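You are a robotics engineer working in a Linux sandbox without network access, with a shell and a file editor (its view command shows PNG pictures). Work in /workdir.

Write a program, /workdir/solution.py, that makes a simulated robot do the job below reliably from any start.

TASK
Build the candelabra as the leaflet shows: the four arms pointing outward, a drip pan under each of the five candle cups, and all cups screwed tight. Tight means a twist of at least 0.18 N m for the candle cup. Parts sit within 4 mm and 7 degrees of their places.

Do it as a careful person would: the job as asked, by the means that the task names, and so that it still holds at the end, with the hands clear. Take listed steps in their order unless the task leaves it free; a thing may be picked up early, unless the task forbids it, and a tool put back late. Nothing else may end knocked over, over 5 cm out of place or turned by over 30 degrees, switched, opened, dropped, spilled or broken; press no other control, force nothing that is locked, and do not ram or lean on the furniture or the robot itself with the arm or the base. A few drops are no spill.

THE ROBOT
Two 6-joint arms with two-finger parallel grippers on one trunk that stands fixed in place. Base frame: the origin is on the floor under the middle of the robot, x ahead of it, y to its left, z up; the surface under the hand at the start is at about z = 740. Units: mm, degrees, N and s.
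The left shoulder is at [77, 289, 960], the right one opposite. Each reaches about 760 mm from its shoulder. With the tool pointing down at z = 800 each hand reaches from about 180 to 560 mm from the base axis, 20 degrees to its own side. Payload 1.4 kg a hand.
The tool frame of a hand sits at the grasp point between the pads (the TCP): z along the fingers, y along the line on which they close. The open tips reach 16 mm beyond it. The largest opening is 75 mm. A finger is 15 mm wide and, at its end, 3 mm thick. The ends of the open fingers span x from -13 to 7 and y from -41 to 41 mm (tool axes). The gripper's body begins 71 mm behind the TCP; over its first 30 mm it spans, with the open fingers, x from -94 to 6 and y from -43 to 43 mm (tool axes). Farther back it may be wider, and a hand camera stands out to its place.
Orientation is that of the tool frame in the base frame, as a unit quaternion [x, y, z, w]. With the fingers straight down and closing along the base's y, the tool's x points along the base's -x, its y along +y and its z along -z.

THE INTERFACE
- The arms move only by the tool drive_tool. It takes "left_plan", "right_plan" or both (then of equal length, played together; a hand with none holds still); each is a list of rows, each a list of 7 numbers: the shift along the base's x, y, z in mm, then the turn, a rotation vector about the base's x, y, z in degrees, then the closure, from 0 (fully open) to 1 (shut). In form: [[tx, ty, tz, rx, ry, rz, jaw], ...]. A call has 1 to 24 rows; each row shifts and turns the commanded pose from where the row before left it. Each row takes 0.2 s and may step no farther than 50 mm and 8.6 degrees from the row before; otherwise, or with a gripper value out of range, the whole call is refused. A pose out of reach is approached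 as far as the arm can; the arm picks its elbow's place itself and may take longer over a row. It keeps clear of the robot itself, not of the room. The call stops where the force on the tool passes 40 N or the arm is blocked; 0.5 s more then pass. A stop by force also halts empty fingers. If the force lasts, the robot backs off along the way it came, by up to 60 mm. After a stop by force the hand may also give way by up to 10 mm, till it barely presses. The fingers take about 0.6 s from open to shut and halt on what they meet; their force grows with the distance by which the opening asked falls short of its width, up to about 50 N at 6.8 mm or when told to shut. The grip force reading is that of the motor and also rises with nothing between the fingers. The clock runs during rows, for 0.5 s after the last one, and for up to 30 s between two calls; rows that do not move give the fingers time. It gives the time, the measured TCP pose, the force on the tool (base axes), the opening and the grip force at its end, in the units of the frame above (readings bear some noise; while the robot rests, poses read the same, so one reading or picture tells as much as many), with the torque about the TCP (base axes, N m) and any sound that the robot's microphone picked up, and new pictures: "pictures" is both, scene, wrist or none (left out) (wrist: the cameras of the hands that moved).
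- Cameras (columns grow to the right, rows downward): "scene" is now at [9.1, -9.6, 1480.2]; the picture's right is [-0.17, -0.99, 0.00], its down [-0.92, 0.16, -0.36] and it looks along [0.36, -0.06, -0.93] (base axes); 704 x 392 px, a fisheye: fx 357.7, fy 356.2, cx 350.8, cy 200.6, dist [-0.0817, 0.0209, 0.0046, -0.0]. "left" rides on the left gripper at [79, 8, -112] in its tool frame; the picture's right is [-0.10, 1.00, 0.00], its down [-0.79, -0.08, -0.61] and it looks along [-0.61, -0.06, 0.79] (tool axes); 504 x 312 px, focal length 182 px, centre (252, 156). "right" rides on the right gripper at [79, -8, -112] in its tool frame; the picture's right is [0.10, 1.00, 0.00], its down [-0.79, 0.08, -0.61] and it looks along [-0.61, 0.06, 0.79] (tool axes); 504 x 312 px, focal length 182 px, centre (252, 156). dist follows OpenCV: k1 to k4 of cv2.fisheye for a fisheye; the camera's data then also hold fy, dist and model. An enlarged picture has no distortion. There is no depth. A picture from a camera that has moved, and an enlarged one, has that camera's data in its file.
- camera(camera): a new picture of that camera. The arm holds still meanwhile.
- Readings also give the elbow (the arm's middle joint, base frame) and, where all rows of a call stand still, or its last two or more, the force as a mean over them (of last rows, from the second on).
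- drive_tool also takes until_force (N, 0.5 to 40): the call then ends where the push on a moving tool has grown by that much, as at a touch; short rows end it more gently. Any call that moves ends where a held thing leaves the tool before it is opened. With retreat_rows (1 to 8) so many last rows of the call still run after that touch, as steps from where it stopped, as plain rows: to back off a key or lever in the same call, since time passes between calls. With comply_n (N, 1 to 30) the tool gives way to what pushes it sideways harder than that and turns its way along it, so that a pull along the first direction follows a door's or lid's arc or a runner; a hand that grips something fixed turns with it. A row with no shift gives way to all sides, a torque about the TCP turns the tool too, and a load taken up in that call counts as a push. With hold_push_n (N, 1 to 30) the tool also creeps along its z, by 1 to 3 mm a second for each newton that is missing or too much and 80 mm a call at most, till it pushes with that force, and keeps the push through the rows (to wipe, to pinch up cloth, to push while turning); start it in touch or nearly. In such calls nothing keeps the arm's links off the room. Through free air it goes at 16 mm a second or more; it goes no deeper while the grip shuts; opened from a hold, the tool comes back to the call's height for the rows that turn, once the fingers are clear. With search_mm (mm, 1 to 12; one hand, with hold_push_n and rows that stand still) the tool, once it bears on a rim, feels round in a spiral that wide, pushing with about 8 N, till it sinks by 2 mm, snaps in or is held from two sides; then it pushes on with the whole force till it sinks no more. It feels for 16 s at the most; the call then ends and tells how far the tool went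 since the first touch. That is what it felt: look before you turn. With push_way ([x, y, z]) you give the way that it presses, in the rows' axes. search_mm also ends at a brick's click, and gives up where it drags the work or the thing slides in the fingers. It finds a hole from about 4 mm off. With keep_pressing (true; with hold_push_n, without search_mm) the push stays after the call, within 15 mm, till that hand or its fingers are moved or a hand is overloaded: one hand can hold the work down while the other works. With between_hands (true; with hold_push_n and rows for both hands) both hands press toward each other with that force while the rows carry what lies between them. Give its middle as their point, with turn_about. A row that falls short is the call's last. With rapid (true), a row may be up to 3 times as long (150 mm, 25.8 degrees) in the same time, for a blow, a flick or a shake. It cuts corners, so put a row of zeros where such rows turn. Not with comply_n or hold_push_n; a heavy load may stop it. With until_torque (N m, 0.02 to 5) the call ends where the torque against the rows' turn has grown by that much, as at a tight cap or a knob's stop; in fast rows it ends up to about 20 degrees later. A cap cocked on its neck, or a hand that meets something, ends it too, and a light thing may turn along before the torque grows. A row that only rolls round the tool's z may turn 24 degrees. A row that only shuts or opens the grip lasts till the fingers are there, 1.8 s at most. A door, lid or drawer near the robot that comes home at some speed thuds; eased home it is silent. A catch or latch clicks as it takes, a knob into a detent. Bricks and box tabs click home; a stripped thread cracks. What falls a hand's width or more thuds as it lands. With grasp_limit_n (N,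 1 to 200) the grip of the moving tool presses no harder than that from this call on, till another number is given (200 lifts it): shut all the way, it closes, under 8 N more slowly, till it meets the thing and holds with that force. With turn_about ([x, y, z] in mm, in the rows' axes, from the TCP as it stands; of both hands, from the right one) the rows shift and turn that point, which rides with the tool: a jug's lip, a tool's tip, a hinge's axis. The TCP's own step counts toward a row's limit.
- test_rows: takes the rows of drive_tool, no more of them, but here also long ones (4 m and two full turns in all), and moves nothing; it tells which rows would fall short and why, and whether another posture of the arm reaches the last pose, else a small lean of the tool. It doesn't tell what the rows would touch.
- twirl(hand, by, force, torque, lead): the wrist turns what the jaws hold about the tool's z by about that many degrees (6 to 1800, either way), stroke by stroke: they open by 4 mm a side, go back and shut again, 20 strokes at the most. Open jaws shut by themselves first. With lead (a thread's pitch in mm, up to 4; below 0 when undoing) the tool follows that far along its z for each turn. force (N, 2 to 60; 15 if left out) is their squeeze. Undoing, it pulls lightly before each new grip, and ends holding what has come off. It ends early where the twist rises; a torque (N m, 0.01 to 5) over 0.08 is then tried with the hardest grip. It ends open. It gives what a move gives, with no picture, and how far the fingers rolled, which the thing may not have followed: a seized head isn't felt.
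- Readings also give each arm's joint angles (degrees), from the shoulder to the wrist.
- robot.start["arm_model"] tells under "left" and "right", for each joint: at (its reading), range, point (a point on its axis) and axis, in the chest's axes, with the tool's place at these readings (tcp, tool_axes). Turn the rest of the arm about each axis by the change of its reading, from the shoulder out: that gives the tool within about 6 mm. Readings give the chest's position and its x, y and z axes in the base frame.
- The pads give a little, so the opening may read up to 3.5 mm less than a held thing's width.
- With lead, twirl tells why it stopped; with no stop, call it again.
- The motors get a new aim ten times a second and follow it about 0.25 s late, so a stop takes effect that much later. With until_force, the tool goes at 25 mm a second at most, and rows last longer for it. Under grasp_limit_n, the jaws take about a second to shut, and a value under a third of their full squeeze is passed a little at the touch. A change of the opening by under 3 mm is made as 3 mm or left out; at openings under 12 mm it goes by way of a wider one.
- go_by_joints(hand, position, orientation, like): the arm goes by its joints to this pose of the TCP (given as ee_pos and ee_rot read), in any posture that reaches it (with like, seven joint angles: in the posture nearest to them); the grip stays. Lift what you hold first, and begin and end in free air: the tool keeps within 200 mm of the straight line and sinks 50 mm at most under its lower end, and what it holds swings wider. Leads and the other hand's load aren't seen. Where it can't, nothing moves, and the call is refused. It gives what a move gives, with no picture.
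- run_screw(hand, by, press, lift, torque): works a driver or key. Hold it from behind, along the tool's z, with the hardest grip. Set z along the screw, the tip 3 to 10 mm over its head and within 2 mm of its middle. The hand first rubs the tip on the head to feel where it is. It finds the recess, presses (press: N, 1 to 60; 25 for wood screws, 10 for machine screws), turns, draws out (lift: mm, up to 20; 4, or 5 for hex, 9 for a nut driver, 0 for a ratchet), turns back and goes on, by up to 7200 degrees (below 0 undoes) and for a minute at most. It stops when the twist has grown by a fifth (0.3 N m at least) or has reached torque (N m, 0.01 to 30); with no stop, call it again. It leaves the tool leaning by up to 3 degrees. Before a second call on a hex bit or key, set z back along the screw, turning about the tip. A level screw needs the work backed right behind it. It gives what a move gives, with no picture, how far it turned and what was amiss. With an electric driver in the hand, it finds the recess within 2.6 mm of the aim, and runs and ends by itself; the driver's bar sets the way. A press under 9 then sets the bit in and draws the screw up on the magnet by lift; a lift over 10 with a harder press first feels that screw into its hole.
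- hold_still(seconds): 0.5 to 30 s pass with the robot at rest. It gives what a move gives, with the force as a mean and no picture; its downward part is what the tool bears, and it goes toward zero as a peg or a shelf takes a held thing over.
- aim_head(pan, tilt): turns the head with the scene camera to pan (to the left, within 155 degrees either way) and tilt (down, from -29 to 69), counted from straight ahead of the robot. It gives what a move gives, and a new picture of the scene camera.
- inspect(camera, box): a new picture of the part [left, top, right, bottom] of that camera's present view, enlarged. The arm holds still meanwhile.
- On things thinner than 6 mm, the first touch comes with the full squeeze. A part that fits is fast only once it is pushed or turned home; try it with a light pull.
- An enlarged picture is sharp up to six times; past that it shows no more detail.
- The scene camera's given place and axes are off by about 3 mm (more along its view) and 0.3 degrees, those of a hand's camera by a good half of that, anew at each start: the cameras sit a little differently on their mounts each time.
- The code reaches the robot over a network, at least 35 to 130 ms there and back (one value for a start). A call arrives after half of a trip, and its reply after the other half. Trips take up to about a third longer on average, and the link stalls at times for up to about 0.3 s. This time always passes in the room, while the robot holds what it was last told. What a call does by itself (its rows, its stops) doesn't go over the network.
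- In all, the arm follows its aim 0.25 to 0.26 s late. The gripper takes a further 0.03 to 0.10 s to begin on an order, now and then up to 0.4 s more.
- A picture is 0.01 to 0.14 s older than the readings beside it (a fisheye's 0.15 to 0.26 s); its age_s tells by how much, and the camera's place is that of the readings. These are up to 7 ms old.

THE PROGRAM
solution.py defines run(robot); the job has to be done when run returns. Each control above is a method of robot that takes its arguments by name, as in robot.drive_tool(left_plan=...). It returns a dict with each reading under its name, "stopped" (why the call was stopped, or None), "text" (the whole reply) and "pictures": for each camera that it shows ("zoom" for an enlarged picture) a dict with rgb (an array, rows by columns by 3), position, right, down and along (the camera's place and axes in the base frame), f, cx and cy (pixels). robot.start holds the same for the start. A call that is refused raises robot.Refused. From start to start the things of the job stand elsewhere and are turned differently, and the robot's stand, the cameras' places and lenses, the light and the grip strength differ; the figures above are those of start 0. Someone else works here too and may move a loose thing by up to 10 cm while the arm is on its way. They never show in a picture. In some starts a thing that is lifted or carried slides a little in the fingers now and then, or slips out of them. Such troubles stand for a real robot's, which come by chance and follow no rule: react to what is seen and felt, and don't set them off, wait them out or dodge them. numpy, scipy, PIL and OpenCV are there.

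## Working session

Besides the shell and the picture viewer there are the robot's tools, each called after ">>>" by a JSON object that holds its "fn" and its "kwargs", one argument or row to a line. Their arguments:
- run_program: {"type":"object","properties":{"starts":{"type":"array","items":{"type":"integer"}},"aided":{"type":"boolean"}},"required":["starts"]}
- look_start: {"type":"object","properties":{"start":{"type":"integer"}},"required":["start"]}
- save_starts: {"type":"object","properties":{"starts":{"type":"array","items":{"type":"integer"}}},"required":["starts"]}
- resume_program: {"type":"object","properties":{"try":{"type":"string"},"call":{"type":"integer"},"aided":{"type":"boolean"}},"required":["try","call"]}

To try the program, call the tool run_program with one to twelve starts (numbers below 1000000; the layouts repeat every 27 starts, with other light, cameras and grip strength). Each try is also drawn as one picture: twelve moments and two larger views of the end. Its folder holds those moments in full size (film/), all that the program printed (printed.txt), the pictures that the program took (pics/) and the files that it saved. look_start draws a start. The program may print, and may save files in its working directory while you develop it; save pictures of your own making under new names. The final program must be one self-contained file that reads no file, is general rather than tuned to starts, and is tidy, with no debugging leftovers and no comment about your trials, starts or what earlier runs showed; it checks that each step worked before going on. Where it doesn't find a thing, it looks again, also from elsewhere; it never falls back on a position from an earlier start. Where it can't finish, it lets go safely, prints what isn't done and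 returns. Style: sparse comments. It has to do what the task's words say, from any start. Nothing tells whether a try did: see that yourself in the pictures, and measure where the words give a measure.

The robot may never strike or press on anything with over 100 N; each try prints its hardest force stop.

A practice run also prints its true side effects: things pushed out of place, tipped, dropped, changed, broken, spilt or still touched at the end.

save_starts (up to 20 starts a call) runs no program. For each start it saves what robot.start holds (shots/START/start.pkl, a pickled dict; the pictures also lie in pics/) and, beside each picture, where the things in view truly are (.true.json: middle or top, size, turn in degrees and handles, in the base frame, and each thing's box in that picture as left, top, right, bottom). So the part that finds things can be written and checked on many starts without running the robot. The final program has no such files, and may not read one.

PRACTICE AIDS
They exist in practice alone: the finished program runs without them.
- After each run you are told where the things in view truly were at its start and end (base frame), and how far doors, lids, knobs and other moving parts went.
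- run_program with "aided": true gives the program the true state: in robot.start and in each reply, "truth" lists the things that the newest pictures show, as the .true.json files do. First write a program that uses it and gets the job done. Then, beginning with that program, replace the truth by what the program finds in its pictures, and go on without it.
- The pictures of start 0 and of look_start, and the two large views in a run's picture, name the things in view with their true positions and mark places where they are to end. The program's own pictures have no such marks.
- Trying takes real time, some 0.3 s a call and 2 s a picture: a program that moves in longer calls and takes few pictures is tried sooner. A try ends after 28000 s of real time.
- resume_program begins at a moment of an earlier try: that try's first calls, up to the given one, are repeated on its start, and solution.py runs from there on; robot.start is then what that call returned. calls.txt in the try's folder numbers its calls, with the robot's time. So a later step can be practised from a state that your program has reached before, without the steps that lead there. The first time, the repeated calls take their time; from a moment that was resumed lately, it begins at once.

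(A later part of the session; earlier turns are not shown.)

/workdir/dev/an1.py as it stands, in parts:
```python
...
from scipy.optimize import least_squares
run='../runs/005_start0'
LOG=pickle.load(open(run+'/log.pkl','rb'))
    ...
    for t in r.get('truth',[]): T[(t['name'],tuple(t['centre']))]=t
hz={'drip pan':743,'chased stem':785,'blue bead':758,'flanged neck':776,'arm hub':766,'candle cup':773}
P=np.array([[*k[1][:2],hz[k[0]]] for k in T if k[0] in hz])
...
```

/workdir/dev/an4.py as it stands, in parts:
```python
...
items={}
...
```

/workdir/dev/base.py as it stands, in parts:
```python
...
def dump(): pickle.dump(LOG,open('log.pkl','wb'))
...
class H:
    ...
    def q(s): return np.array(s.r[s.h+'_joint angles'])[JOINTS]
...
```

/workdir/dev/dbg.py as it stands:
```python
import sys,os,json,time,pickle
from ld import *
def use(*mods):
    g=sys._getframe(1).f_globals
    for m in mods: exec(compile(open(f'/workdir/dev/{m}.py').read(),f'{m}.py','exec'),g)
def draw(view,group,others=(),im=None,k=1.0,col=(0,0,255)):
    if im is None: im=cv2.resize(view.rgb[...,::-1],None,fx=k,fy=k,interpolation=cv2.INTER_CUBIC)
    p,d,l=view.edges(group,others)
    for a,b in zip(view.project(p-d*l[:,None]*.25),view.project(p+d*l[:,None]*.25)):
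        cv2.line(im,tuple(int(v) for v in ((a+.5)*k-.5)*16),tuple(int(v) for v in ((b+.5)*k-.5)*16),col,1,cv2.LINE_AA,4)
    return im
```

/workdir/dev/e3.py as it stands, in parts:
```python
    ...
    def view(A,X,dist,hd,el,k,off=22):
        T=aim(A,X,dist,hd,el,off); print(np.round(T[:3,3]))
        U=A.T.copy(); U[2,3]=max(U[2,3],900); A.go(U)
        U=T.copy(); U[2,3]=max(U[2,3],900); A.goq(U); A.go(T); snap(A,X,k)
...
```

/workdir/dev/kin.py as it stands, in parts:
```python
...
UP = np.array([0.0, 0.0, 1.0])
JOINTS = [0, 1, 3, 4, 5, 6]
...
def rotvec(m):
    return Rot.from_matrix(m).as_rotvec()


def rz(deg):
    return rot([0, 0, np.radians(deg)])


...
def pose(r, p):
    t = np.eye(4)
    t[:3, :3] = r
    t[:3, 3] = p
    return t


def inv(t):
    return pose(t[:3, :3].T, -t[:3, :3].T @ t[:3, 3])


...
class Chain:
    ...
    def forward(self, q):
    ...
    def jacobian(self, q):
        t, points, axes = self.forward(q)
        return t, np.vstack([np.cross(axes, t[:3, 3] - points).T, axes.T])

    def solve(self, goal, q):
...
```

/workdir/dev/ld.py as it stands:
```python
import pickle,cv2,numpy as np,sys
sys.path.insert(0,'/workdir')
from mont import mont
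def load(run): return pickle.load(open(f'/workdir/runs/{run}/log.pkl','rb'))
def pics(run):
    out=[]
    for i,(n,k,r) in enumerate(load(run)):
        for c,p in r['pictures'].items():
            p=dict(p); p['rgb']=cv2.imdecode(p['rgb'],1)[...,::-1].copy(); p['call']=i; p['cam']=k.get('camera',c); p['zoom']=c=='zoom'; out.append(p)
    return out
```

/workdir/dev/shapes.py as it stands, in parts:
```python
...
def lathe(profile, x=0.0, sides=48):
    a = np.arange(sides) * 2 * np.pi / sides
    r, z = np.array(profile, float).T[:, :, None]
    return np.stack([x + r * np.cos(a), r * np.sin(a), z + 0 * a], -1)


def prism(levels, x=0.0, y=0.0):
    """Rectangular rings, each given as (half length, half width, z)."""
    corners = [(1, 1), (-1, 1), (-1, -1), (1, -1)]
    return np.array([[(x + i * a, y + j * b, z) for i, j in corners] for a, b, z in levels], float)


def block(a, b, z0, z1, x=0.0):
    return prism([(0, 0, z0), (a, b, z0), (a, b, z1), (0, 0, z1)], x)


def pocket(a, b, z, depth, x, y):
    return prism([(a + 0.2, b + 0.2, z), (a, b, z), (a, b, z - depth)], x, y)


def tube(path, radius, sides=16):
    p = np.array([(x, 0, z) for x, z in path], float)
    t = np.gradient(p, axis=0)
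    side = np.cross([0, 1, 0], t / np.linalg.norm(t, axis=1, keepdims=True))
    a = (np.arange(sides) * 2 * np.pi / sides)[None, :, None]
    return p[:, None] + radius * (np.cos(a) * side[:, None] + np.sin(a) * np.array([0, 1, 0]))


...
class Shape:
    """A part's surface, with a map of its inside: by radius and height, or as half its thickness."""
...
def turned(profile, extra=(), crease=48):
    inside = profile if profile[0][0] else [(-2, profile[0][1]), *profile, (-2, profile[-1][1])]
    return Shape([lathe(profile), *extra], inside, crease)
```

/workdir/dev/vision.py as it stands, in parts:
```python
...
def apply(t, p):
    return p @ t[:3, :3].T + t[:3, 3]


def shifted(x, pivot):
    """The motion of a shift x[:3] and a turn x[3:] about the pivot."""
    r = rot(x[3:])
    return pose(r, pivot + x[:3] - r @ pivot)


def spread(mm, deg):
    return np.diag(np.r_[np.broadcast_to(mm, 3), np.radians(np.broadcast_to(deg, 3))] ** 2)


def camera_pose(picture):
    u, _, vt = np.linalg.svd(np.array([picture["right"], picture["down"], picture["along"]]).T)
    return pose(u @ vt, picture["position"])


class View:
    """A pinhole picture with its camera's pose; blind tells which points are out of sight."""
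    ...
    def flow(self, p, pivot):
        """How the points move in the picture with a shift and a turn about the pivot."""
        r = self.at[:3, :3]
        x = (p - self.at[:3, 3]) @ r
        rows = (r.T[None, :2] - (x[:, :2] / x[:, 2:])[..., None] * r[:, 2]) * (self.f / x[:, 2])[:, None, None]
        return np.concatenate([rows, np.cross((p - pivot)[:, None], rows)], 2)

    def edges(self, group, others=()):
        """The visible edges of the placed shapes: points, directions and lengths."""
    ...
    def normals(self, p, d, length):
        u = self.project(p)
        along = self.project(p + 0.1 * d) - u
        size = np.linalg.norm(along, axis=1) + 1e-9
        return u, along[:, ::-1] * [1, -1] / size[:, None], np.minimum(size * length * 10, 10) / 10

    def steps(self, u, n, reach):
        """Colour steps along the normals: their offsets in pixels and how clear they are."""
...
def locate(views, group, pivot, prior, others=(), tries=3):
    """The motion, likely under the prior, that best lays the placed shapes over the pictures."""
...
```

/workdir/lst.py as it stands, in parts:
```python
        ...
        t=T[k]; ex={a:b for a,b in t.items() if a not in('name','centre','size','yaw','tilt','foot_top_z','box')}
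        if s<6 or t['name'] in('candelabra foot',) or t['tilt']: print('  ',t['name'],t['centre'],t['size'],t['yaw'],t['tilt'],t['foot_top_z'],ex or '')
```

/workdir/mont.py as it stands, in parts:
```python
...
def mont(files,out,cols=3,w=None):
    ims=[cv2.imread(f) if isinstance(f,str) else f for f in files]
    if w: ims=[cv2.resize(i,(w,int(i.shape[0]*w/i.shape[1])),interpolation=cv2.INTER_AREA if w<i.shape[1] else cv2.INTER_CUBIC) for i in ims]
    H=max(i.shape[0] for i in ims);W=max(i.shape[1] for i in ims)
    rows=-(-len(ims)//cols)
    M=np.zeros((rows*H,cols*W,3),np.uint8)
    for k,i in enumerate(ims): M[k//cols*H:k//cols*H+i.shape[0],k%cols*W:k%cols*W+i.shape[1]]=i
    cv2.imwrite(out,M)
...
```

View /tmp/a.png

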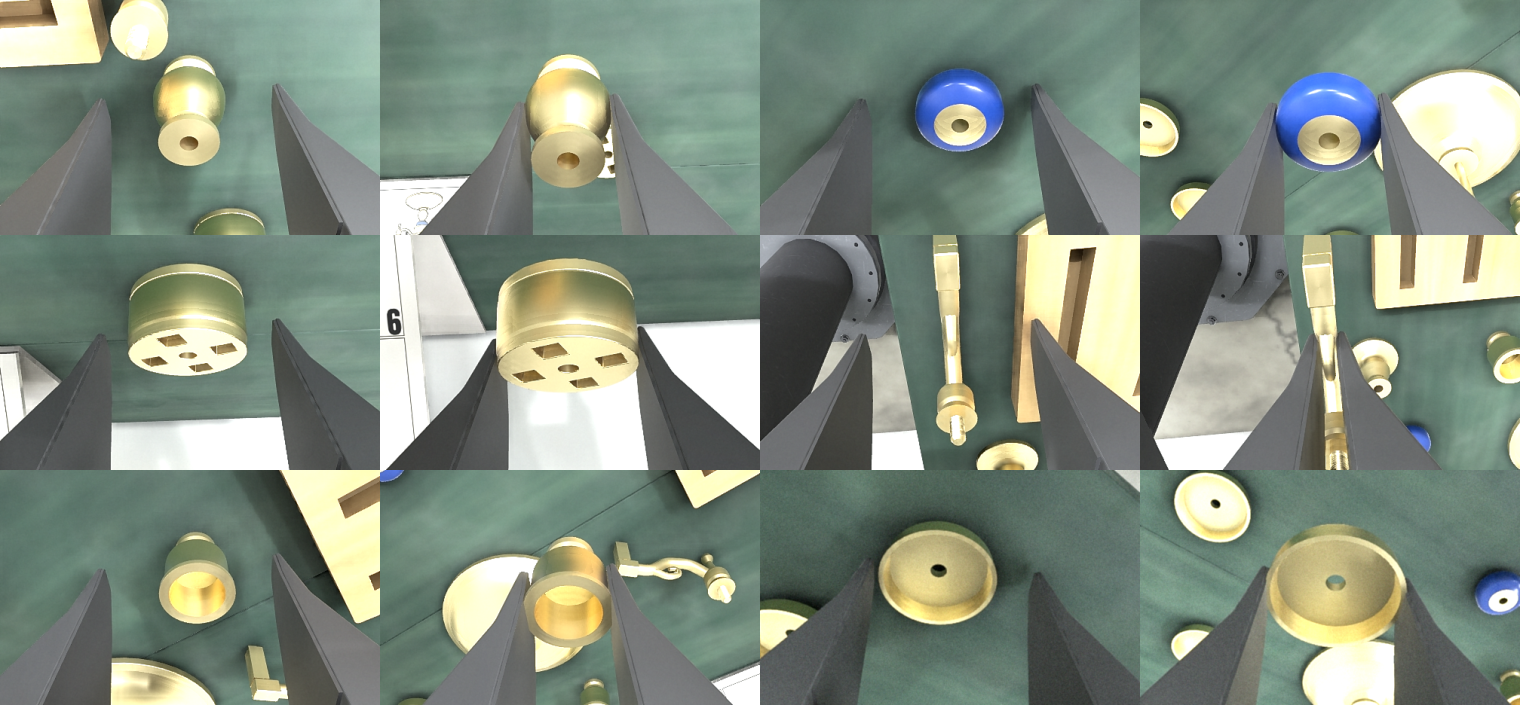

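```bash
cd /workdir/dev; cat an4.py; cat ../mont.py; python3 - <<'E'
import pickle,numpy as np
s=pickle.load(open('/workdir/shots/0/start.pkl','rb'))
print({k:(v if k not in('pictures','text') else '...') for k,v in s.items()})
print({k:v for k,v in s['pictures']['left'].items() if k!='rgb'})
E
```

```text
from dbg import *
import copy
from scipy.spatial import cKDTree
use('kin')
src=open('shapes.py').read().replace("    i = np.repeat(np.arange(len(a)), count)","    count=CNT.setdefault((rings.shape,len(ORD)),count) if FREEZE[0] else count; ORD.append(0)\n    i = np.repeat(np.arange(len(a)), count)")
CNT={};ORD=[];FREEZE=[1]; exec(src); use('dims0','vision')
if os.path.exists('dims.json'): DIMS.update(json.load(open('dims.json')))
def mk(n,D): ORD.clear(); return build(n,D)
def dark(p,view):
    if not hasattr(view,'m'):
        t=view.tones; view.m=cv2.erode(((t[...,0]<85)&(np.abs(t[...,1])<9)&(np.abs(t[...,2])<6)).astype(np.uint8),np.ones((7,7),np.uint8))
        view.m=cv2.dilate(cv2.morphologyEx(view.m,cv2.MORPH_OPEN,np.ones((9,9),np.uint8)),np.ones((5,5),np.uint8))
    u=view.project(p).round().astype(int); return view.m[u[:,1],u[:,0]]>0
V=lambda z,b=None:View(z['rgb'],camera_pose(z),z['f'],z['cx'],z['cy'],b)
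def armpose(x,y,yaw): return pose(rz(yaw),[x,y,740])@pose(np.eye(3),[-33.3,0,0])
P=lambda x,y,a=0:pose(rz(a),[x,y,740]); A=armpose(369,349,91)
Z=[p for p in pics('008_start0') if p['zoom']]
items={}
for i,n,T in [(0,'arm',A),(1,'arm',A),(2,'arm',A),(3,'arm',A),(4,'rack',P(400,220,90)),(5,'rack',P(400,220,90)),(7,'hub',P(615,312,19)),(8,'hub',P(615,312,19)),(9,'foot',P(499,8)),(10,'foot',P(499,8)),(12,'cup',P(415,114)),(13,'neck',P(321,112)),(14,'bead',P(353,26)),(15,'pan',P(333,-146)),(16,'pan',P(333,-146))]:
    items.setdefault(n,[]).append([V(Z[i]),T,spread(6,3)])
LOG=load('007_start0'); Z=[p for p in pics('007_start0') if p['zoom']]; Z.pop(3)
def tool(p,h):
    i=p['call']
    while h+'_ee_rot' not in LOG[i][2]: i-=1
    return pose(Rot.from_quat(LOG[i][2][h+'_ee_rot']).as_matrix(),LOG[i][2][h+'_ee_pos'])
for k,(n,T) in enumerate([('stem',P(501,292)),('bead',P(353,26)),('neck',P(321,112)),('hub',P(615,312,19)),('arm',armpose(292,217,-91)),('cup',P(415,114)),('pan',P(333,-146))]):
    h='right' if n=='pan' else 'left'; G=inv(tool(Z[4*k],h))@T
    for j in range(4):
        items.setdefault(n,[]).append([V(Z[4*k+j],dark if j else None),tool(Z[4*k+j],h)@G,spread(6,3)])
tr={'foot':[P(499,8)],'hub':[P(615,312,19)],'rack':[P(400,220,90)],'arm':[A],'stem':[P(501,292)],'pan':[P(538,-139)]}
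Z=[p for p in pics('003_start0') if p['zoom']] if 0 else []
for f,ns in (('003',['foot','pan']),('006',['hub','stem','arm'])):
    z=json.load(open(f'../runs/003_start0/pics/{f}_zoom.json')); z['rgb']=cv2.imread(f'../runs/003_start0/pics/{f}_zoom.png')[...,::-1].copy()
    for n in ns: items[n].append([V(z),tr[n][0],spread([4,4,2],.5)])
z=json.load(open(f'../runs/004_start9/pics/004_zoom.json')); z['rgb']=cv2.imread(f'../runs/004_start9/pics/004_zoom.png')[...,::-1].copy()
items['rack'].append([V(z),P(398,310,88),spread([10,10,2],[.5,.5,3])])
FIX={'foot':[('foot',-1,1),('foot',-2,1)],'stem':[('stem',-3,1),('stem',-4,1)],'bead':[('bead',-3,1),('bead',-4,1)],'hub':[('hub',-2,1),('hub',-3,1)],'neck':[('neck',-3,1),('neck',-4,1)],'pan':[('pan',3,0)],'cup':[('cup',-3,1),('cup',-4,1)],'arm':[('finial',-1,1),('finial',-2,1)],'rack':[]}
KEYS={'hub':['hub','socket'],'arm':['finial','reach','peg','head','tube','curl','radii']}
def bundle(n,iters=14):
    D={k:[list(map(float,v)) for v in DIMS[k]] for k in KEYS.get(n,[n])}
    idx=[]
    for k in D:
        m=len(D[k]); closed=D[k][0]==D[k][-1] and m>3
        for i in range(m-closed):
            for c in range(2):
                if D[k][i][c]==0 or (k,i,c) in FIX[n] or (k,i-m,c) in FIX[n]: continue
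                tie=[(k,i,c)]+([(k,m-1,c)] if closed and i==0 else [])
                if idx and i and k not in('tube','curl','rack') and D[k][i][c]==D[k][i-1][c] and (c==1 or D[k][i][c]<4.1):
                    for t in idx:
                        if (k,i-1,c) in t: t+=tie
                    continue
                idx.append(tie)
    th=np.zeros(len(idx))
    def make(th):
        E=copy.deepcopy(D)
        for t,v in zip(idx,th):
            for k,i,c in t: E[k][i][c]+=v
        return E
    CNT.clear(); S=mk(n,D); its=items[n]; rng=np.random.default_rng(0)
    for it in its:
        v,T,pr=it; c=apply(T,S.middle)
        fs=[]
        for k in range(12):
            T2=shifted(rng.multivariate_normal(np.zeros(6),pr)*(k>0),c)@T; f=locate([v],[(S,T2)],c,pr); fs.append((f.quality,k,f.move@T2))
        it[1]=max(fs)[2]
    for rep in range(iters):
        CNT.clear(); S=mk(n,make(th)); dP=np.stack([(mk(n,make(th+e*.01)).p-S.p)/.01 for e in np.eye(len(th))],2); tree=cKDTree(S.p)
        N=len(th)+6*len(its); Hs=np.zeros((N,N)); g=np.zeros(N); sig=max(.8,4*.8**rep); qs=[]
        for k,(v,T,pr) in enumerate(its):
            p,d,l=v.edges([(S,T)]); ii=tree.query(apply(inv(T),p))[1]; u,nn,w=v.normals(p,d,l); c=apply(T,S.middle)
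            Jp=np.einsum('ni,nij->nj',nn,v.flow(p,c)); J=np.zeros((len(p),N)); J[:,len(th)+6*k:len(th)+6*k+6]=Jp
            J[:,:len(th)]=np.einsum('ni,nik->nk',Jp[:,:3]@T[:3,:3],dP[ii])
            off,cl=v.steps(u,nn,10); near=cl*np.exp(-.5*(off/sig)**2); tot=near.sum(1); W=w*tot/(tot+.25)/sig**2
            Hs+=J.T@(J*W[:,None]); g+=J.T@(W*(near*off).sum(1)/(tot+1e-9)); sl=slice(len(th)+6*k,len(th)+6*k+6); Hs[sl,sl]+=np.linalg.inv(pr)
            qs.append(w@(cl*np.exp(-.5*(off/1.1)**2)).max(1)/w.sum())
        lam=.05 if n=='rack' else 1.5
        Hs[:len(th),:len(th)]+=np.eye(len(th))*lam; g[:len(th)]-=th*lam
        dx=np.linalg.solve(Hs,g)*1.3; th+=dx[:len(th)]
        for k,it in enumerate(its): it[1]=shifted(dx[len(th)+6*k:len(th)+6*k+6],apply(it[1],S.middle))@it[1]
    E=make(th); print(n,np.round(qs,2))
    for k in E: E[k]=np.round(E[k],2).tolist(); print('  ',k,E[k])
    DIMS.update(E); CNT.clear(); S=mk(n,E)
    out=[]
    for v,T,pr in its:
        u=v.project(apply(T,S.cloud)); u=np.clip(u,0,v.size); c=(u.min(0)+u.max(0))/2; k=300/np.ptp(u,axis=0).max()
        im=draw(v,[(S,T)],k=k); out.append(cv2.getRectSubPix(im,(320,320),tuple(map(float,c*k))))
    return out
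if __name__=='__main__':
    out=[]
    for n in sys.argv[1:]: out+=bundle(n,25)
    json.dump(DIMS,open('dims_new.json','w')); mont(out,'/tmp/a.png',5)
import sys,cv2,numpy as np
def mont(files,out,cols=3,w=None):
    ims=[cv2.imread(f) if isinstance(f,str) else f for f in files]
    if w: ims=[cv2.resize(i,(w,int(i.shape[0]*w/i.shape[1])),interpolation=cv2.INTER_AREA if w<i.shape[1] else cv2.INTER_CUBIC) for i in ims]
    H=max(i.shape[0] for i in ims);W=max(i.shape[1] for i in ims)
    rows=-(-len(ims)//cols)
    M=np.zeros((rows*H,cols*W,3),np.uint8)
    for k,i in enumerate(ims): M[k//cols*H:k//cols*H+i.shape[0],k%cols*W:k%cols*W+i.shape[1]]=i
    cv2.imwrite(out,M)
if __name__=='__main__':
    mont(sys.argv[4:],sys.argv[1],int(sys.argv[2]),int(sys.argv[3]) or None)
{'stopped': None, 'text': '...', 'clock': 0.0, 'left_ee_pos': [315.8, 106.5, 989.7], 'left_ee_rot': [0.002, 1.0, -0.002, -0.002], 'left_ft_force': [-0.4, 0.7, -0.3], 'left_torque': [0.01, 0.03, 0.03], 'left_gripper_width': 74.9, 'left_grip_force': 0.1, 'left_joint angles': [32.7, 18.9, 0.0, 80.2, 80.9, 89.8, 32.5], 'left_elbow': [148.9, 243.0, 1210.2], 'right_ee_pos': [312.1, -115.4, 984.7], 'right_ee_rot': [-0.001, 1.0, 0.0, -0.003], 'right_ft_force': [-0.4, -0.3, 0.1], 'right_torque': [0.01, -0.01, 0.02], 'right_gripper_width': 74.9, 'right_grip_force': 0.0, 'right_joint angles': [31.9, 17.3, 0.0, 83.6, 79.4, 89.8, 31.8], 'right_elbow': [143.9, -248.3, 1212.1], 'chest position': [-0.0, 0.0, 960.2], 'chest axes': [[1.0, -0.0004, 0.0], [0.0004, 1.0, 0.0], [0.0, 0.0, 1.0]], 'head pan, tilt': [-9.8, 68.8], 'pictures': '...', 'arm_model': {'left': {'at': [32.71, 18.94, 0.0, 80.24, 80.89, 89.76, 32.54], 'range': [[-148.0, 173.0], [-88.0, 118.0], [0.0, 0.0], [2.0, 175.0], [-88.0, 88.0], [2.0, 178.0], [-118.0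, 118.0]], 'point': [[60.0, 300.0, -40.9], [76.8, 289.2, 0.0], [76.8, 289.2, 0.0], [148.9, 242.9, 249.7], [360.5, 107.0, 269.9], [393.6, 85.7, 195.8], [360.3, 107.0, 160.6]], 'axis': [[0.0, 0.0, -1.0], [0.5404, 0.8414, 0.0], [0.0, 0.0, 0.0], [0.5404, 0.8414, 0.0], [0.5404, 0.8414, 0.0], [0.8414, -0.5404, -0.0011], [0.0031, 0.0029, 1.0]], 'slides': [False, False, False, False, False, False, False], 'tcp': [315.9, 106.7, 29.7], 'tool_axes': [[-1.0, 0.003, 0.0031], [0.003, 1.0, -0.0029], [-0.0031, -0.0029, -1.0]]}, 'right': {'at': [31.87, 17.31, 0.0, 83.58, 79.42, 89.79, 31.75], 'range': [[-148.0, 173.0], [-88.0, 118.0], [0.0, 0.0], [2.0, 175.0], [-88.0, 88.0], [2.0, 178.0], [-118.0, 118.0]], 'point': [[60.0, -300.0, -40.9], [77.0, -289.4, 0.0], [77.0, -289.4, 0.0], [143.7, -247.9, 252.0], [357.6, -114.9, 264.7], [390.8, -94.3, 190.5], [357.1, -115.2, 155.4]], 'axis': [[0.0, 0.0, 1.0], [-0.528, 0.8493, 0.0], [0.0, 0.0, 0.0], [-0.528, 0.8493, 0.0], [-0.528, 0.8493, 0.0], [-0.8492, -0.528, 0.0054], [-0.0065, 0.0002, -1.0]], 'slides': [False, False, False, False, False, False, False], 'tcp': [312.2, -115.2, 24.7], 'tool_axes': [[-1.0, -0.002, 0.0065], [-0.002, 1.0, 0.0002], [-0.0065, 0.0002, -1.0]]}}}
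{'position': array([ 236.7,  114.8, 1101.9]), 'right': array([ 0.1003,  0.995 , -0.0031]), 'down': array([ 0.7888, -0.0777,  0.6096]), 'along': array([ 0.6063, -0.0636, -0.7927]), 'f': 181.8, 'cx': 252.0, 'cy': 156.0, 'age_s': 0.016}
```

```bash
cd /workdir/dev; cat > an6.py <<'E'
from dbg import *
from scipy.spatial import cKDTree
use('kin')
src=open('shapes.py').read().replace("    i = np.repeat(np.arange(len(a)), count)","    count=CNT.setdefault((rings.shape,len(ORD)),count); ORD.append(0)\n    i = np.repeat(np.arange(len(a)), count)")
CNT={};ORD=[]; exec(src); use('vision')
F=np.array([[16,6,-7,0,3],[6,6,-17,0,4.5],[-10,6,-33,.5,8],[-25,6,-48,1.5,14],[-40,6,-62,2.5,21],[-52,6,-80,3,26]],float)[::-1]
def finger(F,s):
    R=np.array([[(a,s*o,z),(b,s*o,z),(b,s*i,z),(a,s*i,z)] for z,a,b,i,o in F])[:,::s]
    R=np.concatenate([R,R[-1:].mean(1,keepdims=True).repeat(4,1)])
    ORD.clear(); S=Shape([R],crease=60); S.half[:]=0; return S
LOG=load('007_start0'); Z=[p for p in pics('007_start0') if p['zoom'] and p['cam']=='left' and p['f']<600]
items=[]
def add(p,LOG,h):
    i=p['call']
    while h+'_ee_rot' not in LOG[i][2]: i-=1
    r=LOG[i][2]; T=pose(Rot.from_quat(r[h+'_ee_rot']).as_matrix(),r[h+'_ee_pos'])
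    items.append((View(p['rgb'],inv(T)@camera_pose(p),p['f'],p['cx'],p['cy']),r[h+'_gripper_width']))
for p in Z: add(p,LOG,'left')
for p in [p for p in pics('008_start0') if not p['zoom'] and p['cam']=='left'][-4:]: add(p,load('008_start0'),'left')
print([w for v,w in items]); print(np.round(items[0][0].at,3))
def mk(F): return [finger(F,1),finger(F,-1)]
off=np.zeros(6); F0=F.copy()
idx=[(i,j) for i in range(len(F)) for j in range(1,5) if (i,j) not in[(5,3)]]+[(5,0)]
for rep in range(30):
    CNT.clear(); S=mk(F); dP=[]
    for i,j in idx:
        G=F.copy(); G[i,j]+=.01; dP.append([(a.p-b.p)/.01 for a,b in zip(mk(G),S)])
    N=len(idx)+1; Hs=np.zeros((N,N)); g=np.zeros(N); sig=max(.9,7*.85**rep); qs=[]
    for v,wd in items:
        for k,s in enumerate((1,-1)):
            T=pose(np.eye(3),[0,s*wd/2+off[1],0]); p,d,l=v.edges([(S[k],T)])
            if not len(p): continue
            ii=cKDTree(S[k].p).query(apply(inv(T),p))[1]; u,nn,w=v.normals(p,d,l); Jp=np.einsum('ni,nij->nj',nn,v.flow(p,np.zeros(3)))
            J=np.c_[np.einsum('ni,kni->nk',Jp[:,:3],np.array([q[k][ii] for q in dP])),Jp[:,1]]
            sg=max(.8,sig*v.f/500)
            o,cl=v.steps(u,nn,16); near=cl*np.exp(-.5*(o/sg)**2); tot=near.sum(1); W=w*tot/(tot+.25)/sg**2
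            Hs+=J.T@(J*W[:,None]); g+=J.T@(W*(near*o).sum(1)/(tot+1e-9)); qs.append(w@(cl*np.exp(-.5*(o/1.1)**2)).max(1)/w.sum())
    th=np.r_[[(F-F0)[i] for i in idx],off[1]]; Hs+=np.eye(N)*.15; g-=th*.15; dx=np.linalg.solve(Hs,g)*1.3
    for i,x in zip(idx,dx): F[i]+=x
    off[1]+=dx[-1]
print(np.round(F,2),off,np.round(qs,2)); np.save('F.npy',F)
CNT.clear(); S=mk(F); out=[]
for v,wd in [items[i] for i in (0,3,9,10,12,14)]:
    v.rgb=np.clip(v.rgb*1.7,0,255).astype(np.uint8); out.append(draw(v,[(S[k],pose(np.eye(3),[0,s*wd/2+off[1],0])) for k,s in enumerate((1,-1))]))
mont(out,'/tmp/a.png',3)
E
python3 an6.py
```

```text
[68.0, 28.4, 67.3, 34.2, 67.3, 20.2, 68.0, 45.0, 67.0, 6.1, 67.7, 26.3, 74.9, 50.0, 25.9, 0.0]
[[-9.70000e-02 -7.87000e-01 -6.09000e-01  7.97820e+01]
 [ 9.95000e-01 -7.70000e-02 -5.90000e-02  7.60700e+00]
 [-0.00000e+00 -6.12000e-01  7.91000e-01 -1.11736e+02]
 [ 0.00000e+00  0.00000e+00  0.00000e+00  1.00000e+00]]
[[-5.200e+01  7.670e+00 -7.933e+01  4.230e+00  2.291e+01]
 [-4.000e+01  7.220e+00 -5.840e+01  3.550e+00  1.839e+01]
 [-2.500e+01  7.870e+00 -4.350e+01  2.500e+00  1.131e+01]
 [-1.000e+01  6.920e+00 -2.478e+01  4.700e-01  6.800e+00]
 [ 6.000e+00  7.130e+00 -1.124e+01 -2.000e-02  4.160e+00]
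 [ 1.335e+01  6.930e+00 -3.610e+00  0.000e+00  2.750e+00]] [ 0.         -0.60611066  0.          0.          0.          0.        ] [0.66 0.5  0.7  0.72 0.73 0.46 0.71 0.59 0.74 0.55 0.59 0.64 0.72 0.69
 0.45 0.69 0.62 0.75 0.71 0.7  0.84 0.76 0.56 0.29 0.71 0.76 0.75 0.78
 0.68 0.68 0.32 0.25]
```

View /tmp/a.png

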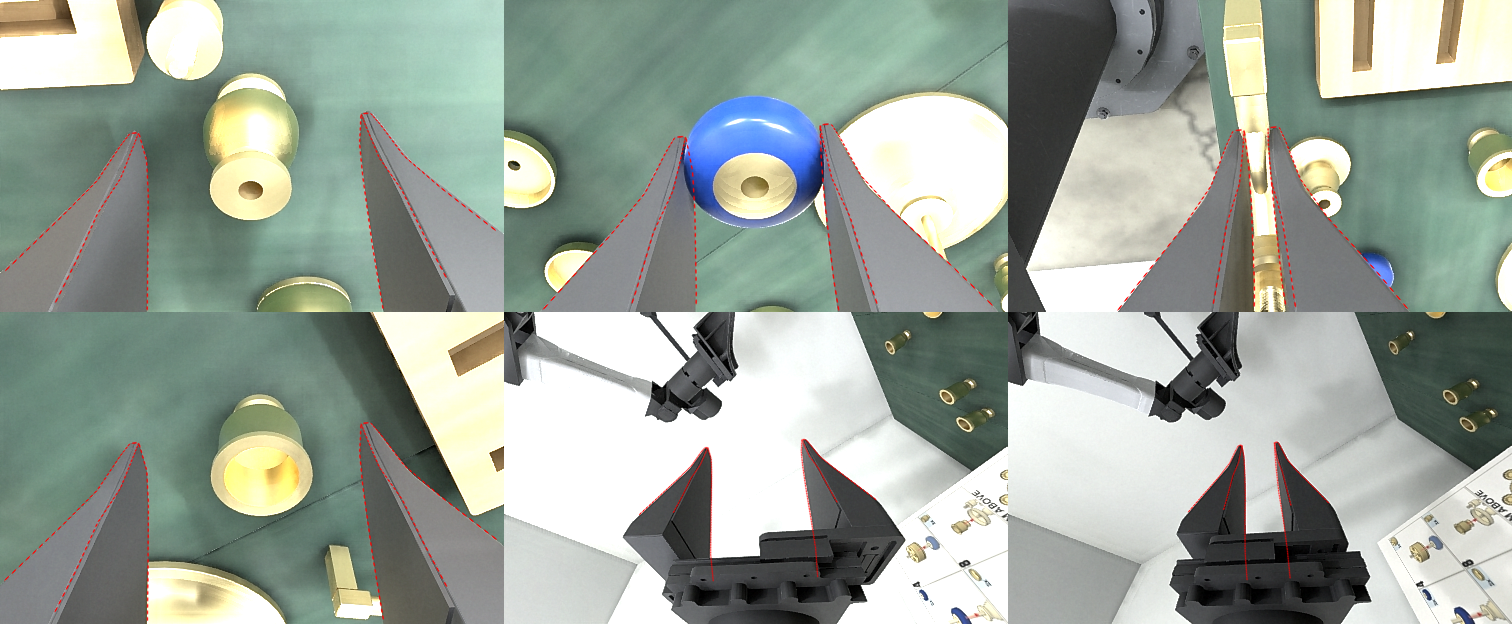

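```bash
cd /workdir/dev; cat > an7.py <<'E'
from dbg import *
use('kin','shapes','vision'); np.set_printoptions(suppress=True,precision=2,linewidth=150)
F=np.load('F.npy')[1:]
def finger(F,s):
    R=np.array([[(a,s*o,z),(b,s*o,z),(b,s*i,z),(a,s*i,z)] for z,a,b,i,o in F])[:,::s]
    R=np.concatenate([R,R[-1:].mean(1,keepdims=True).repeat(4,1)])
    S=Shape([R],crease=60); S.half[:]=0; return S
S=[finger(F,1),finger(F,-1)]; X={'left':[],'right':[]}
for n in range(20):
    s=pickle.load(open(f'../shots/{n}/start.pkl','rb'))
    for h in X:
        p=s['pictures'][h]; T=pose(Rot.from_quat(s[h+'_ee_rot']).as_matrix(),s[h+'_ee_pos']); M=inv(T)@camera_pose(p); w=s[h+'_gripper_width']
        v=View(p['rgb'],M,p['f'],p['cx'],p['cy']); f=locate([v],[(S[k],pose(np.eye(3),[0,sg*w/2,0])) for k,sg in enumerate((1,-1))],np.zeros(3),spread(3,.25))
        X[h].append(np.r_[f.x[:3],M[:3,3],f.quality]); 
        if n<8: print(n,h,p['f'],M[:3,3],f.x[:3],np.degrees(f.x[3:]),round(f.quality,2),np.sqrt(np.diag(f.cov))[:3])
for h in X: a=np.array(X[h]); print(h,a.mean(0),a.std(0),(a[:,3:6]-a[:,:3]).std(0))
E
python3 an7.py
```

```text
0 left 181.8 [  79.58    7.53 -111.91] [ 0.47 -0.3  -0.66] [ 0.03 -0.06  0.1 ] 0.66 [0.24 0.16 0.6 ]
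0 right 181.8 [  78.69   -7.74 -112.93] [-4.42  2.04  2.2 ] [-0.06 -0.08 -0.06] 0.69 [0.27 0.17 0.64]
1 left 181.8 [  79.21    7.48 -112.16] [ 2.38 -1.41 -2.41] [ 0.06 -0.08  0.06] 0.63 [0.24 0.17 0.59]
1 right 181.8 [  79.02   -7.97 -112.75] [-0.79  1.13 -2.35] [ 0.09 -0.06 -0.15] 0.66 [0.24 0.16 0.59]
2 left 181.8 [  79.01    7.36 -112.29] [2.95 0.28 0.22] [ 0.08 -0.02 -0.03] 0.75 [0.22 0.16 0.58]
2 right 181.8 [  78.66   -7.69 -112.41] [-0.06 -0.56  1.28] [-0.12 -0.07  0.1 ] 0.69 [0.24 0.16 0.61]
3 left 181.8 [  79.11    7.56 -112.29] [-1.54  1.03  0.56] [ 0.02 -0.08  0.07] 0.71 [0.25 0.16 0.61]
3 right 181.8 [  78.69   -7.37 -112.6 ] [-2.69  0.68  3.38] [ 0.01 -0.07 -0.04] 0.67 [0.25 0.16 0.63]
4 left 181.8 [  79.2     7.41 -111.89] [-0.69 -1.27  2.14] [-0.08 -0.04  0.12] 0.69 [0.25 0.16 0.62]
4 right 181.8 [  78.87   -7.95 -112.79] [-0.63 -1.39  2.59] [-0.01 -0.08 -0.04] 0.59 [0.26 0.17 0.64]
5 left 181.8 [  79.08    7.75 -111.93] [-0.19 -0.76  1.28] [ 0.02 -0.09  0.09] 0.7 [0.25 0.16 0.62]
5 right 181.8 [  79.08   -7.58 -112.32] [-1.18 -1.04  3.49] [ 0.05 -0.05 -0.08] 0.65 [0.25 0.17 0.65]
6 left 181.8 [  78.89    7.77 -112.01] [-3.24 -1.01  2.66] [-0.01 -0.08  0.13] 0.65 [0.26 0.17 0.64]
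6 right 181.8 [  78.92   -7.36 -112.95] [-0.17  0.42  1.77] [-0.04 -0.08 -0.04] 0.76 [0.23 0.16 0.6 ]
7 left 181.8 [  78.74    8.01 -112.17] [-3.27 -0.14  2.95] [-0.   -0.02  0.03] 0.71 [0.25 0.16 0.63]
7 right 181.8 [  78.98   -7.78 -112.57] [-3.02 -0.81  1.53] [ 0.04 -0.04 -0.04] 0.68 [0.25 0.16 0.62]
left [  -0.71   -0.51    0.95   78.97    7.68 -112.05    0.7 ] [1.91 0.95 1.62 0.26 0.29 0.16 0.03] [1.83 0.94 1.59]
right [  -1.07    0.08    1.13   78.92   -7.65 -112.68    0.66] [1.41 1.14 2.16 0.22 0.22 0.19 0.04] [1.42 1.1  2.14]
```

```bash
cd /workdir/dev; cat > parts.py <<'E'


PROFILES = {
    "foot": [(0, 0), (57.5, 0), (57.5, 4.5), (54.2, 7.4), (46.1, 14), (30, 18), (16.3, 23.4), (10.6, 28.1), (13, 29.1),
             (13.9, 34), (2.7, 34), (2.7, 178.6), (1.9, 180), (0, 180)],
    "stem": [(4.5, 0), (12, 0), (12, 3), (8.4, 5.5), (14, 13.4), (15.2, 17.1), (14.6, 21), (13.6, 26.5), (8.5, 36.3),
             (8.8, 38), (10.9, 41.9), (11, 45), (3.3, 45), (3.3, 1.2), (4.5, 0)],
    "bead": [(4, 0), (10, 0), (16.2, 3.3), (17.5, 5.3), (17.5, 12.7), (16.2, 14.7), (10, 18), (3.3, 18), (3.3, 0.9), (4, 0)],
    "hub": [(3.35, 0), (23, 0), (23.2, 2.5), (23.5, 4.3), (23.5, 21.7), (23.2, 23.5), (23, 26), (3.35, 26), (3.35, 0)],
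    "neck": [(4.5, 0), (19.5, 0), (19.5, 2.9), (9.5, 7.6), (9.2, 10.6), (11.1, 16.5), (10.7, 19), (7.1, 28.5), (9, 33),
             (9, 36), (3.3, 36), (3.3, 1), (4.5, 0)],
    "pan": [(4.5, 0), (13.5, 0), (22.9, 4), (24, 12.7), (22.1, 12.7), (20.7, 4.7), (3.4, 4.7), (3.4, 0.8), (4.5, 0)],
    "cup": [(0, 11), (3.2, 11), (3.2, 1.2), (4.1, 0), (9, 0), (9, 2.7), (8, 5.6), (12.9, 13.3), (13, 28.2), (14.3, 30.7),
            (14.5, 33), (10.7, 33), (10.1, 15.4), (0, 15.4)],
}
SOCKET, STUD = 14.6, 62.3
FINIAL = [(0, 0), (2.9, 0), (4.1, 4), (2.1, 9.1), (3, 16.8), (7.9, 25.9), (8, 33.8), (7, 36.4), (8.5, 40), (2.86, 40),
          (2.86, 50.5), (2, 52), (0, 52)]
SCROLL = [(9, 28), (16.9, 27.4), (22.4, 23.2), (29.4, 15.7), (39.2, 13.7), (47.6, 14.4), (57, 22.8)]
CURL = [(18.4, 27.8), (26.2, 32.2), (33.5, 30.7), (37.2, 27), (36, 22.5), (33.2, 21.5)]
# Sections of a finger in tool axes: z, front x, back x, inner and outer y from the pad.
FINGER = np.array([(-66, 6.3, -93, 4.2, 26), (-51, 6.3, -82, 4.2, 23), (-39, 6.3, -59.3, 3.5, 18.4), (-24, 6.6, -44.4, 2.4, 11.3),
                   (-9, 6.2, -25.7, 0.5, 6.8), (7, 6.2, -12.1, 0, 4.2), (14.4, 6, -4.5, 0, 2.8), (16, 5, -3, 0, 2.5)])


def finger(side):
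    rings = np.array([[(a, side * o, z), (b, side * o, z), (b, side * i, z), (a, side * i, z)] for z, a, b, i, o in FINGER[2:-1]])
    shape = Shape([np.concatenate([rings, rings[-1:].mean(1, keepdims=True).repeat(4, 1)])[:, ::side]], crease=60)
    shape.half[:] = 0
    return shape


def make_shapes():
    extra = {"bead": [lathe([(10.02, 17.9), (10, 18), (9, 18)])],
             "hub": [pocket(4.27, 4.27, 26, 3, SOCKET * i, SOCKET * j) for i, j in ((1, 0), (0, 1), (-1, 0), (0, -1))]}
    shapes = {kind: turned(profile, extra.get(kind, ())) for kind, profile in PROFILES.items()}
    peg = prism([(0, 0, 0), (2.9, 2.9, 0), (4, 4, 1.5), (4, 4, 24), (0, 0, 24)])
    shapes["arm"] = Shape([lathe(FINIAL, STUD, 32), peg, block(6.3, 4, 24, 31.4, 2.5), tube(SCROLL, 3.6), tube(CURL, 1.8, 12)])
    shapes["rack"] = Shape([block(50, 80, 0, 18), *(pocket(37.5, 4.5, 18, 3, 0, y) for y in (-60, -20, 20, 60))])
    return shapes


SHAPES = make_shapes()
E
cat > an8.py <<'E'
from dbg import *
use('kin','shapes','vision','parts'); np.set_printoptions(suppress=True,precision=2,linewidth=170)
K={'candelabra foot':'foot','chased stem':'stem','blue bead':'bead','arm hub':'hub','flanged neck':'neck','scrolled arm':'arm','drip pan':'pan','candle cup':'cup'}
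th=json.load(open('../shots/0/pics/000_scene.true.json'))['things']; G=[]
for t in th:
    k=K.get(t['name'])
    if not k: continue
    T=pose(rz(t['yaw']),[*t['centre'][:2],740])
    if k=='arm': T=T@pose(np.eye(3),[-33.3,0,0])
    G.append((SHAPES[k],T))
G+=[(SHAPES['cup'],pose(np.eye(3),[415,114,740]))]
LOG=load('005_start0'); s=LOG[0][2]; ch=Chain(s['arm_model']['left'],np.array(s['chest position'])); D=[]
rd=lambda r,h='left':pose(Rot.from_quat(r[h+'_ee_rot']).as_matrix(),r[h+'_ee_pos'])
rng=np.random.default_rng(0)
def dark(p,view):
    x=apply(inv(view.tool),p); e=apply(inv(view.tool),view.at[:3,3]); t=np.linspace(0,.95,50)[:,None,None]; X=x+(e-x)*t
    f=lambda c:np.interp(X[...,2],FINGER[:,0],FINGER[:,c])
    return ((X[...,2]<18)&(X[...,0]<9)&(X[...,0]>f(2)-3)&(((np.abs(X[...,1])>35)&(np.abs(X[...,1])<41+f(4)))|((X[...,2]<-55)&(np.abs(X[...,1])<70)))).any(0)
x0=np.zeros(6)
for p in pics('005_start0'):
    if p['cam']!='left' or p['zoom']: continue
    r=LOG[p['call']][2]; T=rd(r); v=View(p['rgb'],camera_pose(p),p['f'],p['cx'],p['cy'],dark); v.tool=T
    g=[a for a in G if len(v.edges([a])[0])>10]; best=None
    for k in range(8):
        x=np.r_[x0[:3],x0[3:]]+(rng.normal(size=6)*np.r_[[3]*3,[.03]*3] if k else 0); m=shifted(x,T[:3,3])
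        f=locate([v],[(a,m@b) for a,b in g],T[:3,3],spread(6,2),tries=1)
        if best is None or f.quality>best[0]: best=f.quality,f.move@m,f.cov
        if f.quality>.7: break
    E=inv(best[1]); x=np.r_[apply(E,T[:3,3])-T[:3,3],rotvec(E[:3,:3])]; x0=-x
    q=np.array(r['left_joint angles'])[JOINTS]; print(len(g),round(best[0],2),x[:3],np.degrees(x[3:]),q,np.sqrt(np.diag(best[2]))[:3],(ch.forward(q)[0]-T)[:3,3]); D.append((q,x,best[0],best[2],T))
pickle.dump((D,s['arm_model']['left'],s['chest position']),open('/tmp/cal.pkl','wb'))
E
time python3 an8.py
```

```text
Traceback (most recent call last):
  File "/workdir/dev/an8.py", line 20, in <module>
    for p in pics('005_start0'):
             ~~~~^^^^^^^^^^^^^^
  File "/workdir/dev/ld.py", line 9, in pics
    p=dict(p); p['rgb']=cv2.imdecode(p['rgb'],1)[...,::-1].copy(); p['call']=i; p['cam']=k.get('camera',c); p['zoom']=c=='zoom'; out.append(p)
                                     ~^^^^^^^
KeyError: 'rgb'

real	0m0.326s
user	0m0.497s
sys	0m0.025s
```

```bash
cd /workdir/dev; ls ../runs/005_start0/pics | head -8; python3 - <<'E'
from ld import *
L=load('005_start0')
print([(i,list(r['pictures'])) for i,(n,k,r) in enumerate(L) if r['pictures']])
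E
ls ../runs/005_start0/pics | grep left.png
```

```text
000_left.json
000_left.png
000_right.json
000_right.png
000_scene.json
000_scene.png
001_scene.json
001_scene.png
[(0, ['scene', 'right', 'left']), (1, ['scene']), (43, ['left']), (44, ['left']), (45, ['left']), (46, ['left']), (47, ['left']), (48, ['left']), (49, ['left']), (50, ['left']), (51, ['left']), (52, ['left']), (53, ['left']), (55, ['left']), (56, ['left']), (57, ['left']), (58, ['left']), (59, ['left'])]
000_left.png
049_left.png
050_left.png
051_left.png
053_left.png
054_left.png
056_left.png
057_left.png
058_left.png
060_left.png
061_left.png
062_left.png
065_left.png
066_left.png
068_left.png
069_left.png
070_left.png
```

```bash
cd /workdir/dev; python3 - <<'E'
s=open('an8.py').read()
s=s.replace("for p in pics('005_start0'):\n    if p['cam']!='left' or p['zoom']: continue\n","""import glob
for c,fn in zip([i for i,(n,k,r) in enumerate(LOG) if 'left' in r['pictures']],sorted(glob.glob('../runs/005_start0/pics/*left.png'))):
    p=dict(LOG[c][2]['pictures']['left']); p['call']=c; p['rgb']=cv2.imread(fn)[...,::-1].copy()
""")
open('an8.py','w').write(s)
E
time python3 an8.py
```

```text
16 0.76 [ 0.19 -4.99 -2.04] [-1.01 -2.06  2.24] [32.7 18.9 80.2 80.9 89.8 32.5] [0.62 0.45 0.44] [0.27 0.32 0.55]
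12 0.79 [ 1.41 -1.32 -1.27] [-0.67 -2.4   2.4 ] [ 17.7  16.3 108.8  54.9  90.1  17.7] [0.26 0.23 0.31] [ 0.2  -0.18  0.15]
11 0.8 [ 1.18  0.25 -1.76] [-0.4  -2.66  2.32] [ 6.8 33.7 88.5 57.7 89.9  7.1] [0.15 0.18 0.21] [-0.07  0.07  0.17]
8 0.79 [ 1.65  0.88 -1.51] [-0.54 -2.42  2.  ] [ 3.4 31.7 91.8 56.8 90.  43. ] [0.26 0.3  0.25] [ 0.45 -0.26  0.17]
13 0.8 [ 0.14 -0.41 -2.22] [-0.62 -2.38  2.55] [ 11.2  32.9  89.6  57.6  89.9 -28.4] [0.27 0.13 0.2 ] [ 0.04 -0.4   0.34]
9 0.8 [-1.18 -0.2  -1.52] [-0.53 -2.48  2.52] [ 14.2  27.5  97.8  54.8  89.6 -70.6] [0.25 0.25 0.2 ] [0.03 0.15 0.29]
7 0.77 [ 1.36 -0.5   1.93] [-1.25 -2.3   1.73] [ 0.2 28.8 98.1 33.  90.1 -0.2] [0.33 0.16 0.35] [0.14 0.27 0.41]
5 0.76 [0.73 0.63 4.11] [-1.57 -2.4   1.77] [ -4.3  27.1 105.6  12.7  88.   -3.5] [0.31 0.2  0.4 ] [0.2  0.27 0.4 ]
10 0.78 [ 1.7   0.06 -1.82] [-0.29 -2.53  2.09] [ -5.1  20.3 111.2  48.2  89.7  -5.1] [0.24 0.21 0.32] [ 0.28 -0.1   0.32]
10 0.79 [ 1.32 -1.2  -1.62] [-0.6  -2.47  2.23] [ 10.   11.4 123.   46.   89.8   9.8] [0.28 0.24 0.37] [0.   0.34 0.14]
7 0.81 [-1.6  -4.54 -2.87] [-1.21 -2.08  2.35] [41.4 33.8 90.6 55.1 90.2  1.7] [0.3  0.33 0.52] [-0.25 -0.03  0.07]
8 0.74 [-3.23 -4.41 -1.07] [-1.55 -0.89  2.13] [51.4 44.9 72.4 38.  90.4  1.3] [0.24 0.18 0.23] [0.39 0.2  0.34]
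14 0.78 [-1.08 -4.27 -0.92] [-1.28 -1.93  2.37] [34.4 18.2 82.5 69.1 90.9  4.5] [0.6  0.4  0.44] [0.11 0.34 0.16]
7 0.74 [-2.16 -5.62  2.09] [-1.88 -1.23  1.91] [33.8 31.4 66.3 52.7 92.1  3.2] [0.87 0.51 0.81] [ 0.38 -0.16  0.36]
5 0.82 [-0.23 -4.83  5.94] [-2.08 -0.44  1.36] [34.1 15.1 99.5 15.4 92.9  2.6] [1.63 0.86 1.49] [-0.24 -0.31 -0.01]
13 0.77 [-0.57 -3.37  1.84] [-1.53 -1.78  2.02] [ 27.3   5.6 117.1  36.9  89.4  -2.8] [0.31 0.22 0.28] [ 0.13 -0.01  0.39]
12 0.79 [ 1.13 -2.03 -1.49] [-0.64 -2.59  2.06] [ 17.4  16.7 108.7  54.7  89.8  17.2] [0.26 0.23 0.31] [ 0.58  0.43 -0.06]
real	0m2.389s
user	0m2.491s
sys	0m0.132s
```

```bash
cd /workdir/dev; cat > an9.py <<'E'
from dbg import *
use('kin'); np.set_printoptions(suppress=True,precision=2,linewidth=170)
D,m,c=pickle.load(open('/tmp/cal.pkl','rb')); ch=Chain(m,np.array(c))
def feats(i,use):
    q,x,_,cov,T=D[i]; t,J=ch.jacobian(q); _,P,A=ch.forward(q); J=J*np.pi/180
    com=t[:3,3]+t[:3,:3]@[-35,0,-110]; tau=np.cross(A,com-P)@-UP/300
    R=t[:3,:3]; M=np.zeros((6,6)); M[:3,:3]=R; M[3:,3:]=R*np.pi/180
    W=np.eye(6); W[3:]*=np.pi/180
    s=np.sign(q-D[i-1][0]) if i else np.zeros(6)
    return np.hstack([J*2,J*tau*use[0],M*np.r_[[1.8]*3,[.2]*3],J*s*use[1],W*np.r_[[use[2]]*3,[.05]*3]])
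for use in [(0,0,.3),(1.5,0,.3),(1.5,.3,.3),(0,.3,.3),(1.5,.3,2)]:
    A=[feats(i,use) for i in range(len(D))]; N=np.diag(np.r_[[.5]*3,[np.radians(.15)]*3]**2)
    H=np.eye(A[0].shape[1])+sum(a.T@np.linalg.solve(d[3]+N,a) for a,d in zip(A,D)); g=sum(a.T@np.linalg.solve(d[3]+N,d[1]) for a,d in zip(A,D)); s=np.linalg.solve(H,g)
    r=np.array([d[1]-a@s for a,d in zip(A,D)]); r[:,3:]*=57.3
    print(use,'res',r.std(0),'dq',s[:6]*2,'sag',s[6:12]*use[0],'mount',s[12:18],'bl',s[18:24]*use[1],'w',s[24:27]*use[2])
E
python3 an9.py
```

```text
(0, 0, 0.3) res [1.04 1.4  1.31 0.36 0.24 0.17] dq [ 0.15 -0.57  1.21 -2.5   0.02  2.34] sag [0. 0. 0. 0. 0. 0.] mount [ 0.43  0.2  -0.63  0.57 -1.34 -0.13] bl [0. 0. 0. 0. 0. 0.] w [-2.03  1.13  0.11]
(1.5, 0, 0.3) res [0.97 1.45 0.9  0.33 0.23 0.17] dq [ 0.13 -2.96  2.22 -2.75  0.01  2.33] sag [ 0.    1.32 -0.43  0.41  0.36 -0.  ] mount [-0.04  0.12  0.5   0.22  0.04 -0.13] bl [0. 0. 0. 0. 0. 0.] w [-1.72  1.02  0.  ]
(1.5, 0.3, 0.3) res [0.96 1.39 0.9  0.34 0.24 0.17] dq [ 0.11 -2.82  2.21 -2.7   0.01  2.26] sag [ 0.    1.21 -0.4   0.46  0.27  0.  ] mount [-0.06  0.1   0.5   0.14 -0.27 -0.12] bl [ 0.03 -0.01 -0.04 -0.03 -0.08 -0.08] w [-1.58  0.86  0.02]
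(0, 0.3, 0.3) res [1.04 1.37 1.11 0.36 0.25 0.17] dq [ 0.12 -0.78  1.41 -2.51  0.04  2.26] sag [0. 0. 0. 0. 0. 0.] mount [ 0.32  0.11 -0.38  0.53 -1.32 -0.12] bl [ 0.04  0.05 -0.07 -0.08 -0.07 -0.09] w [-1.72  0.83  0.05]
(1.5, 0.3, 2) res [0.63 0.82 0.66 0.32 0.19 0.13] dq [ 0.03 -1.46  0.74 -2.65 -0.1   2.23] sag [ 0.    0.83  0.15  0.38 -0.02  0.  ] mount [-0.46  0.08  0.75 -0.35  0.04 -0.12] bl [-0.06 -0.02 -0.03 -0.01 -0.03 -0.05] w [-6.46  2.38  1.63]
```

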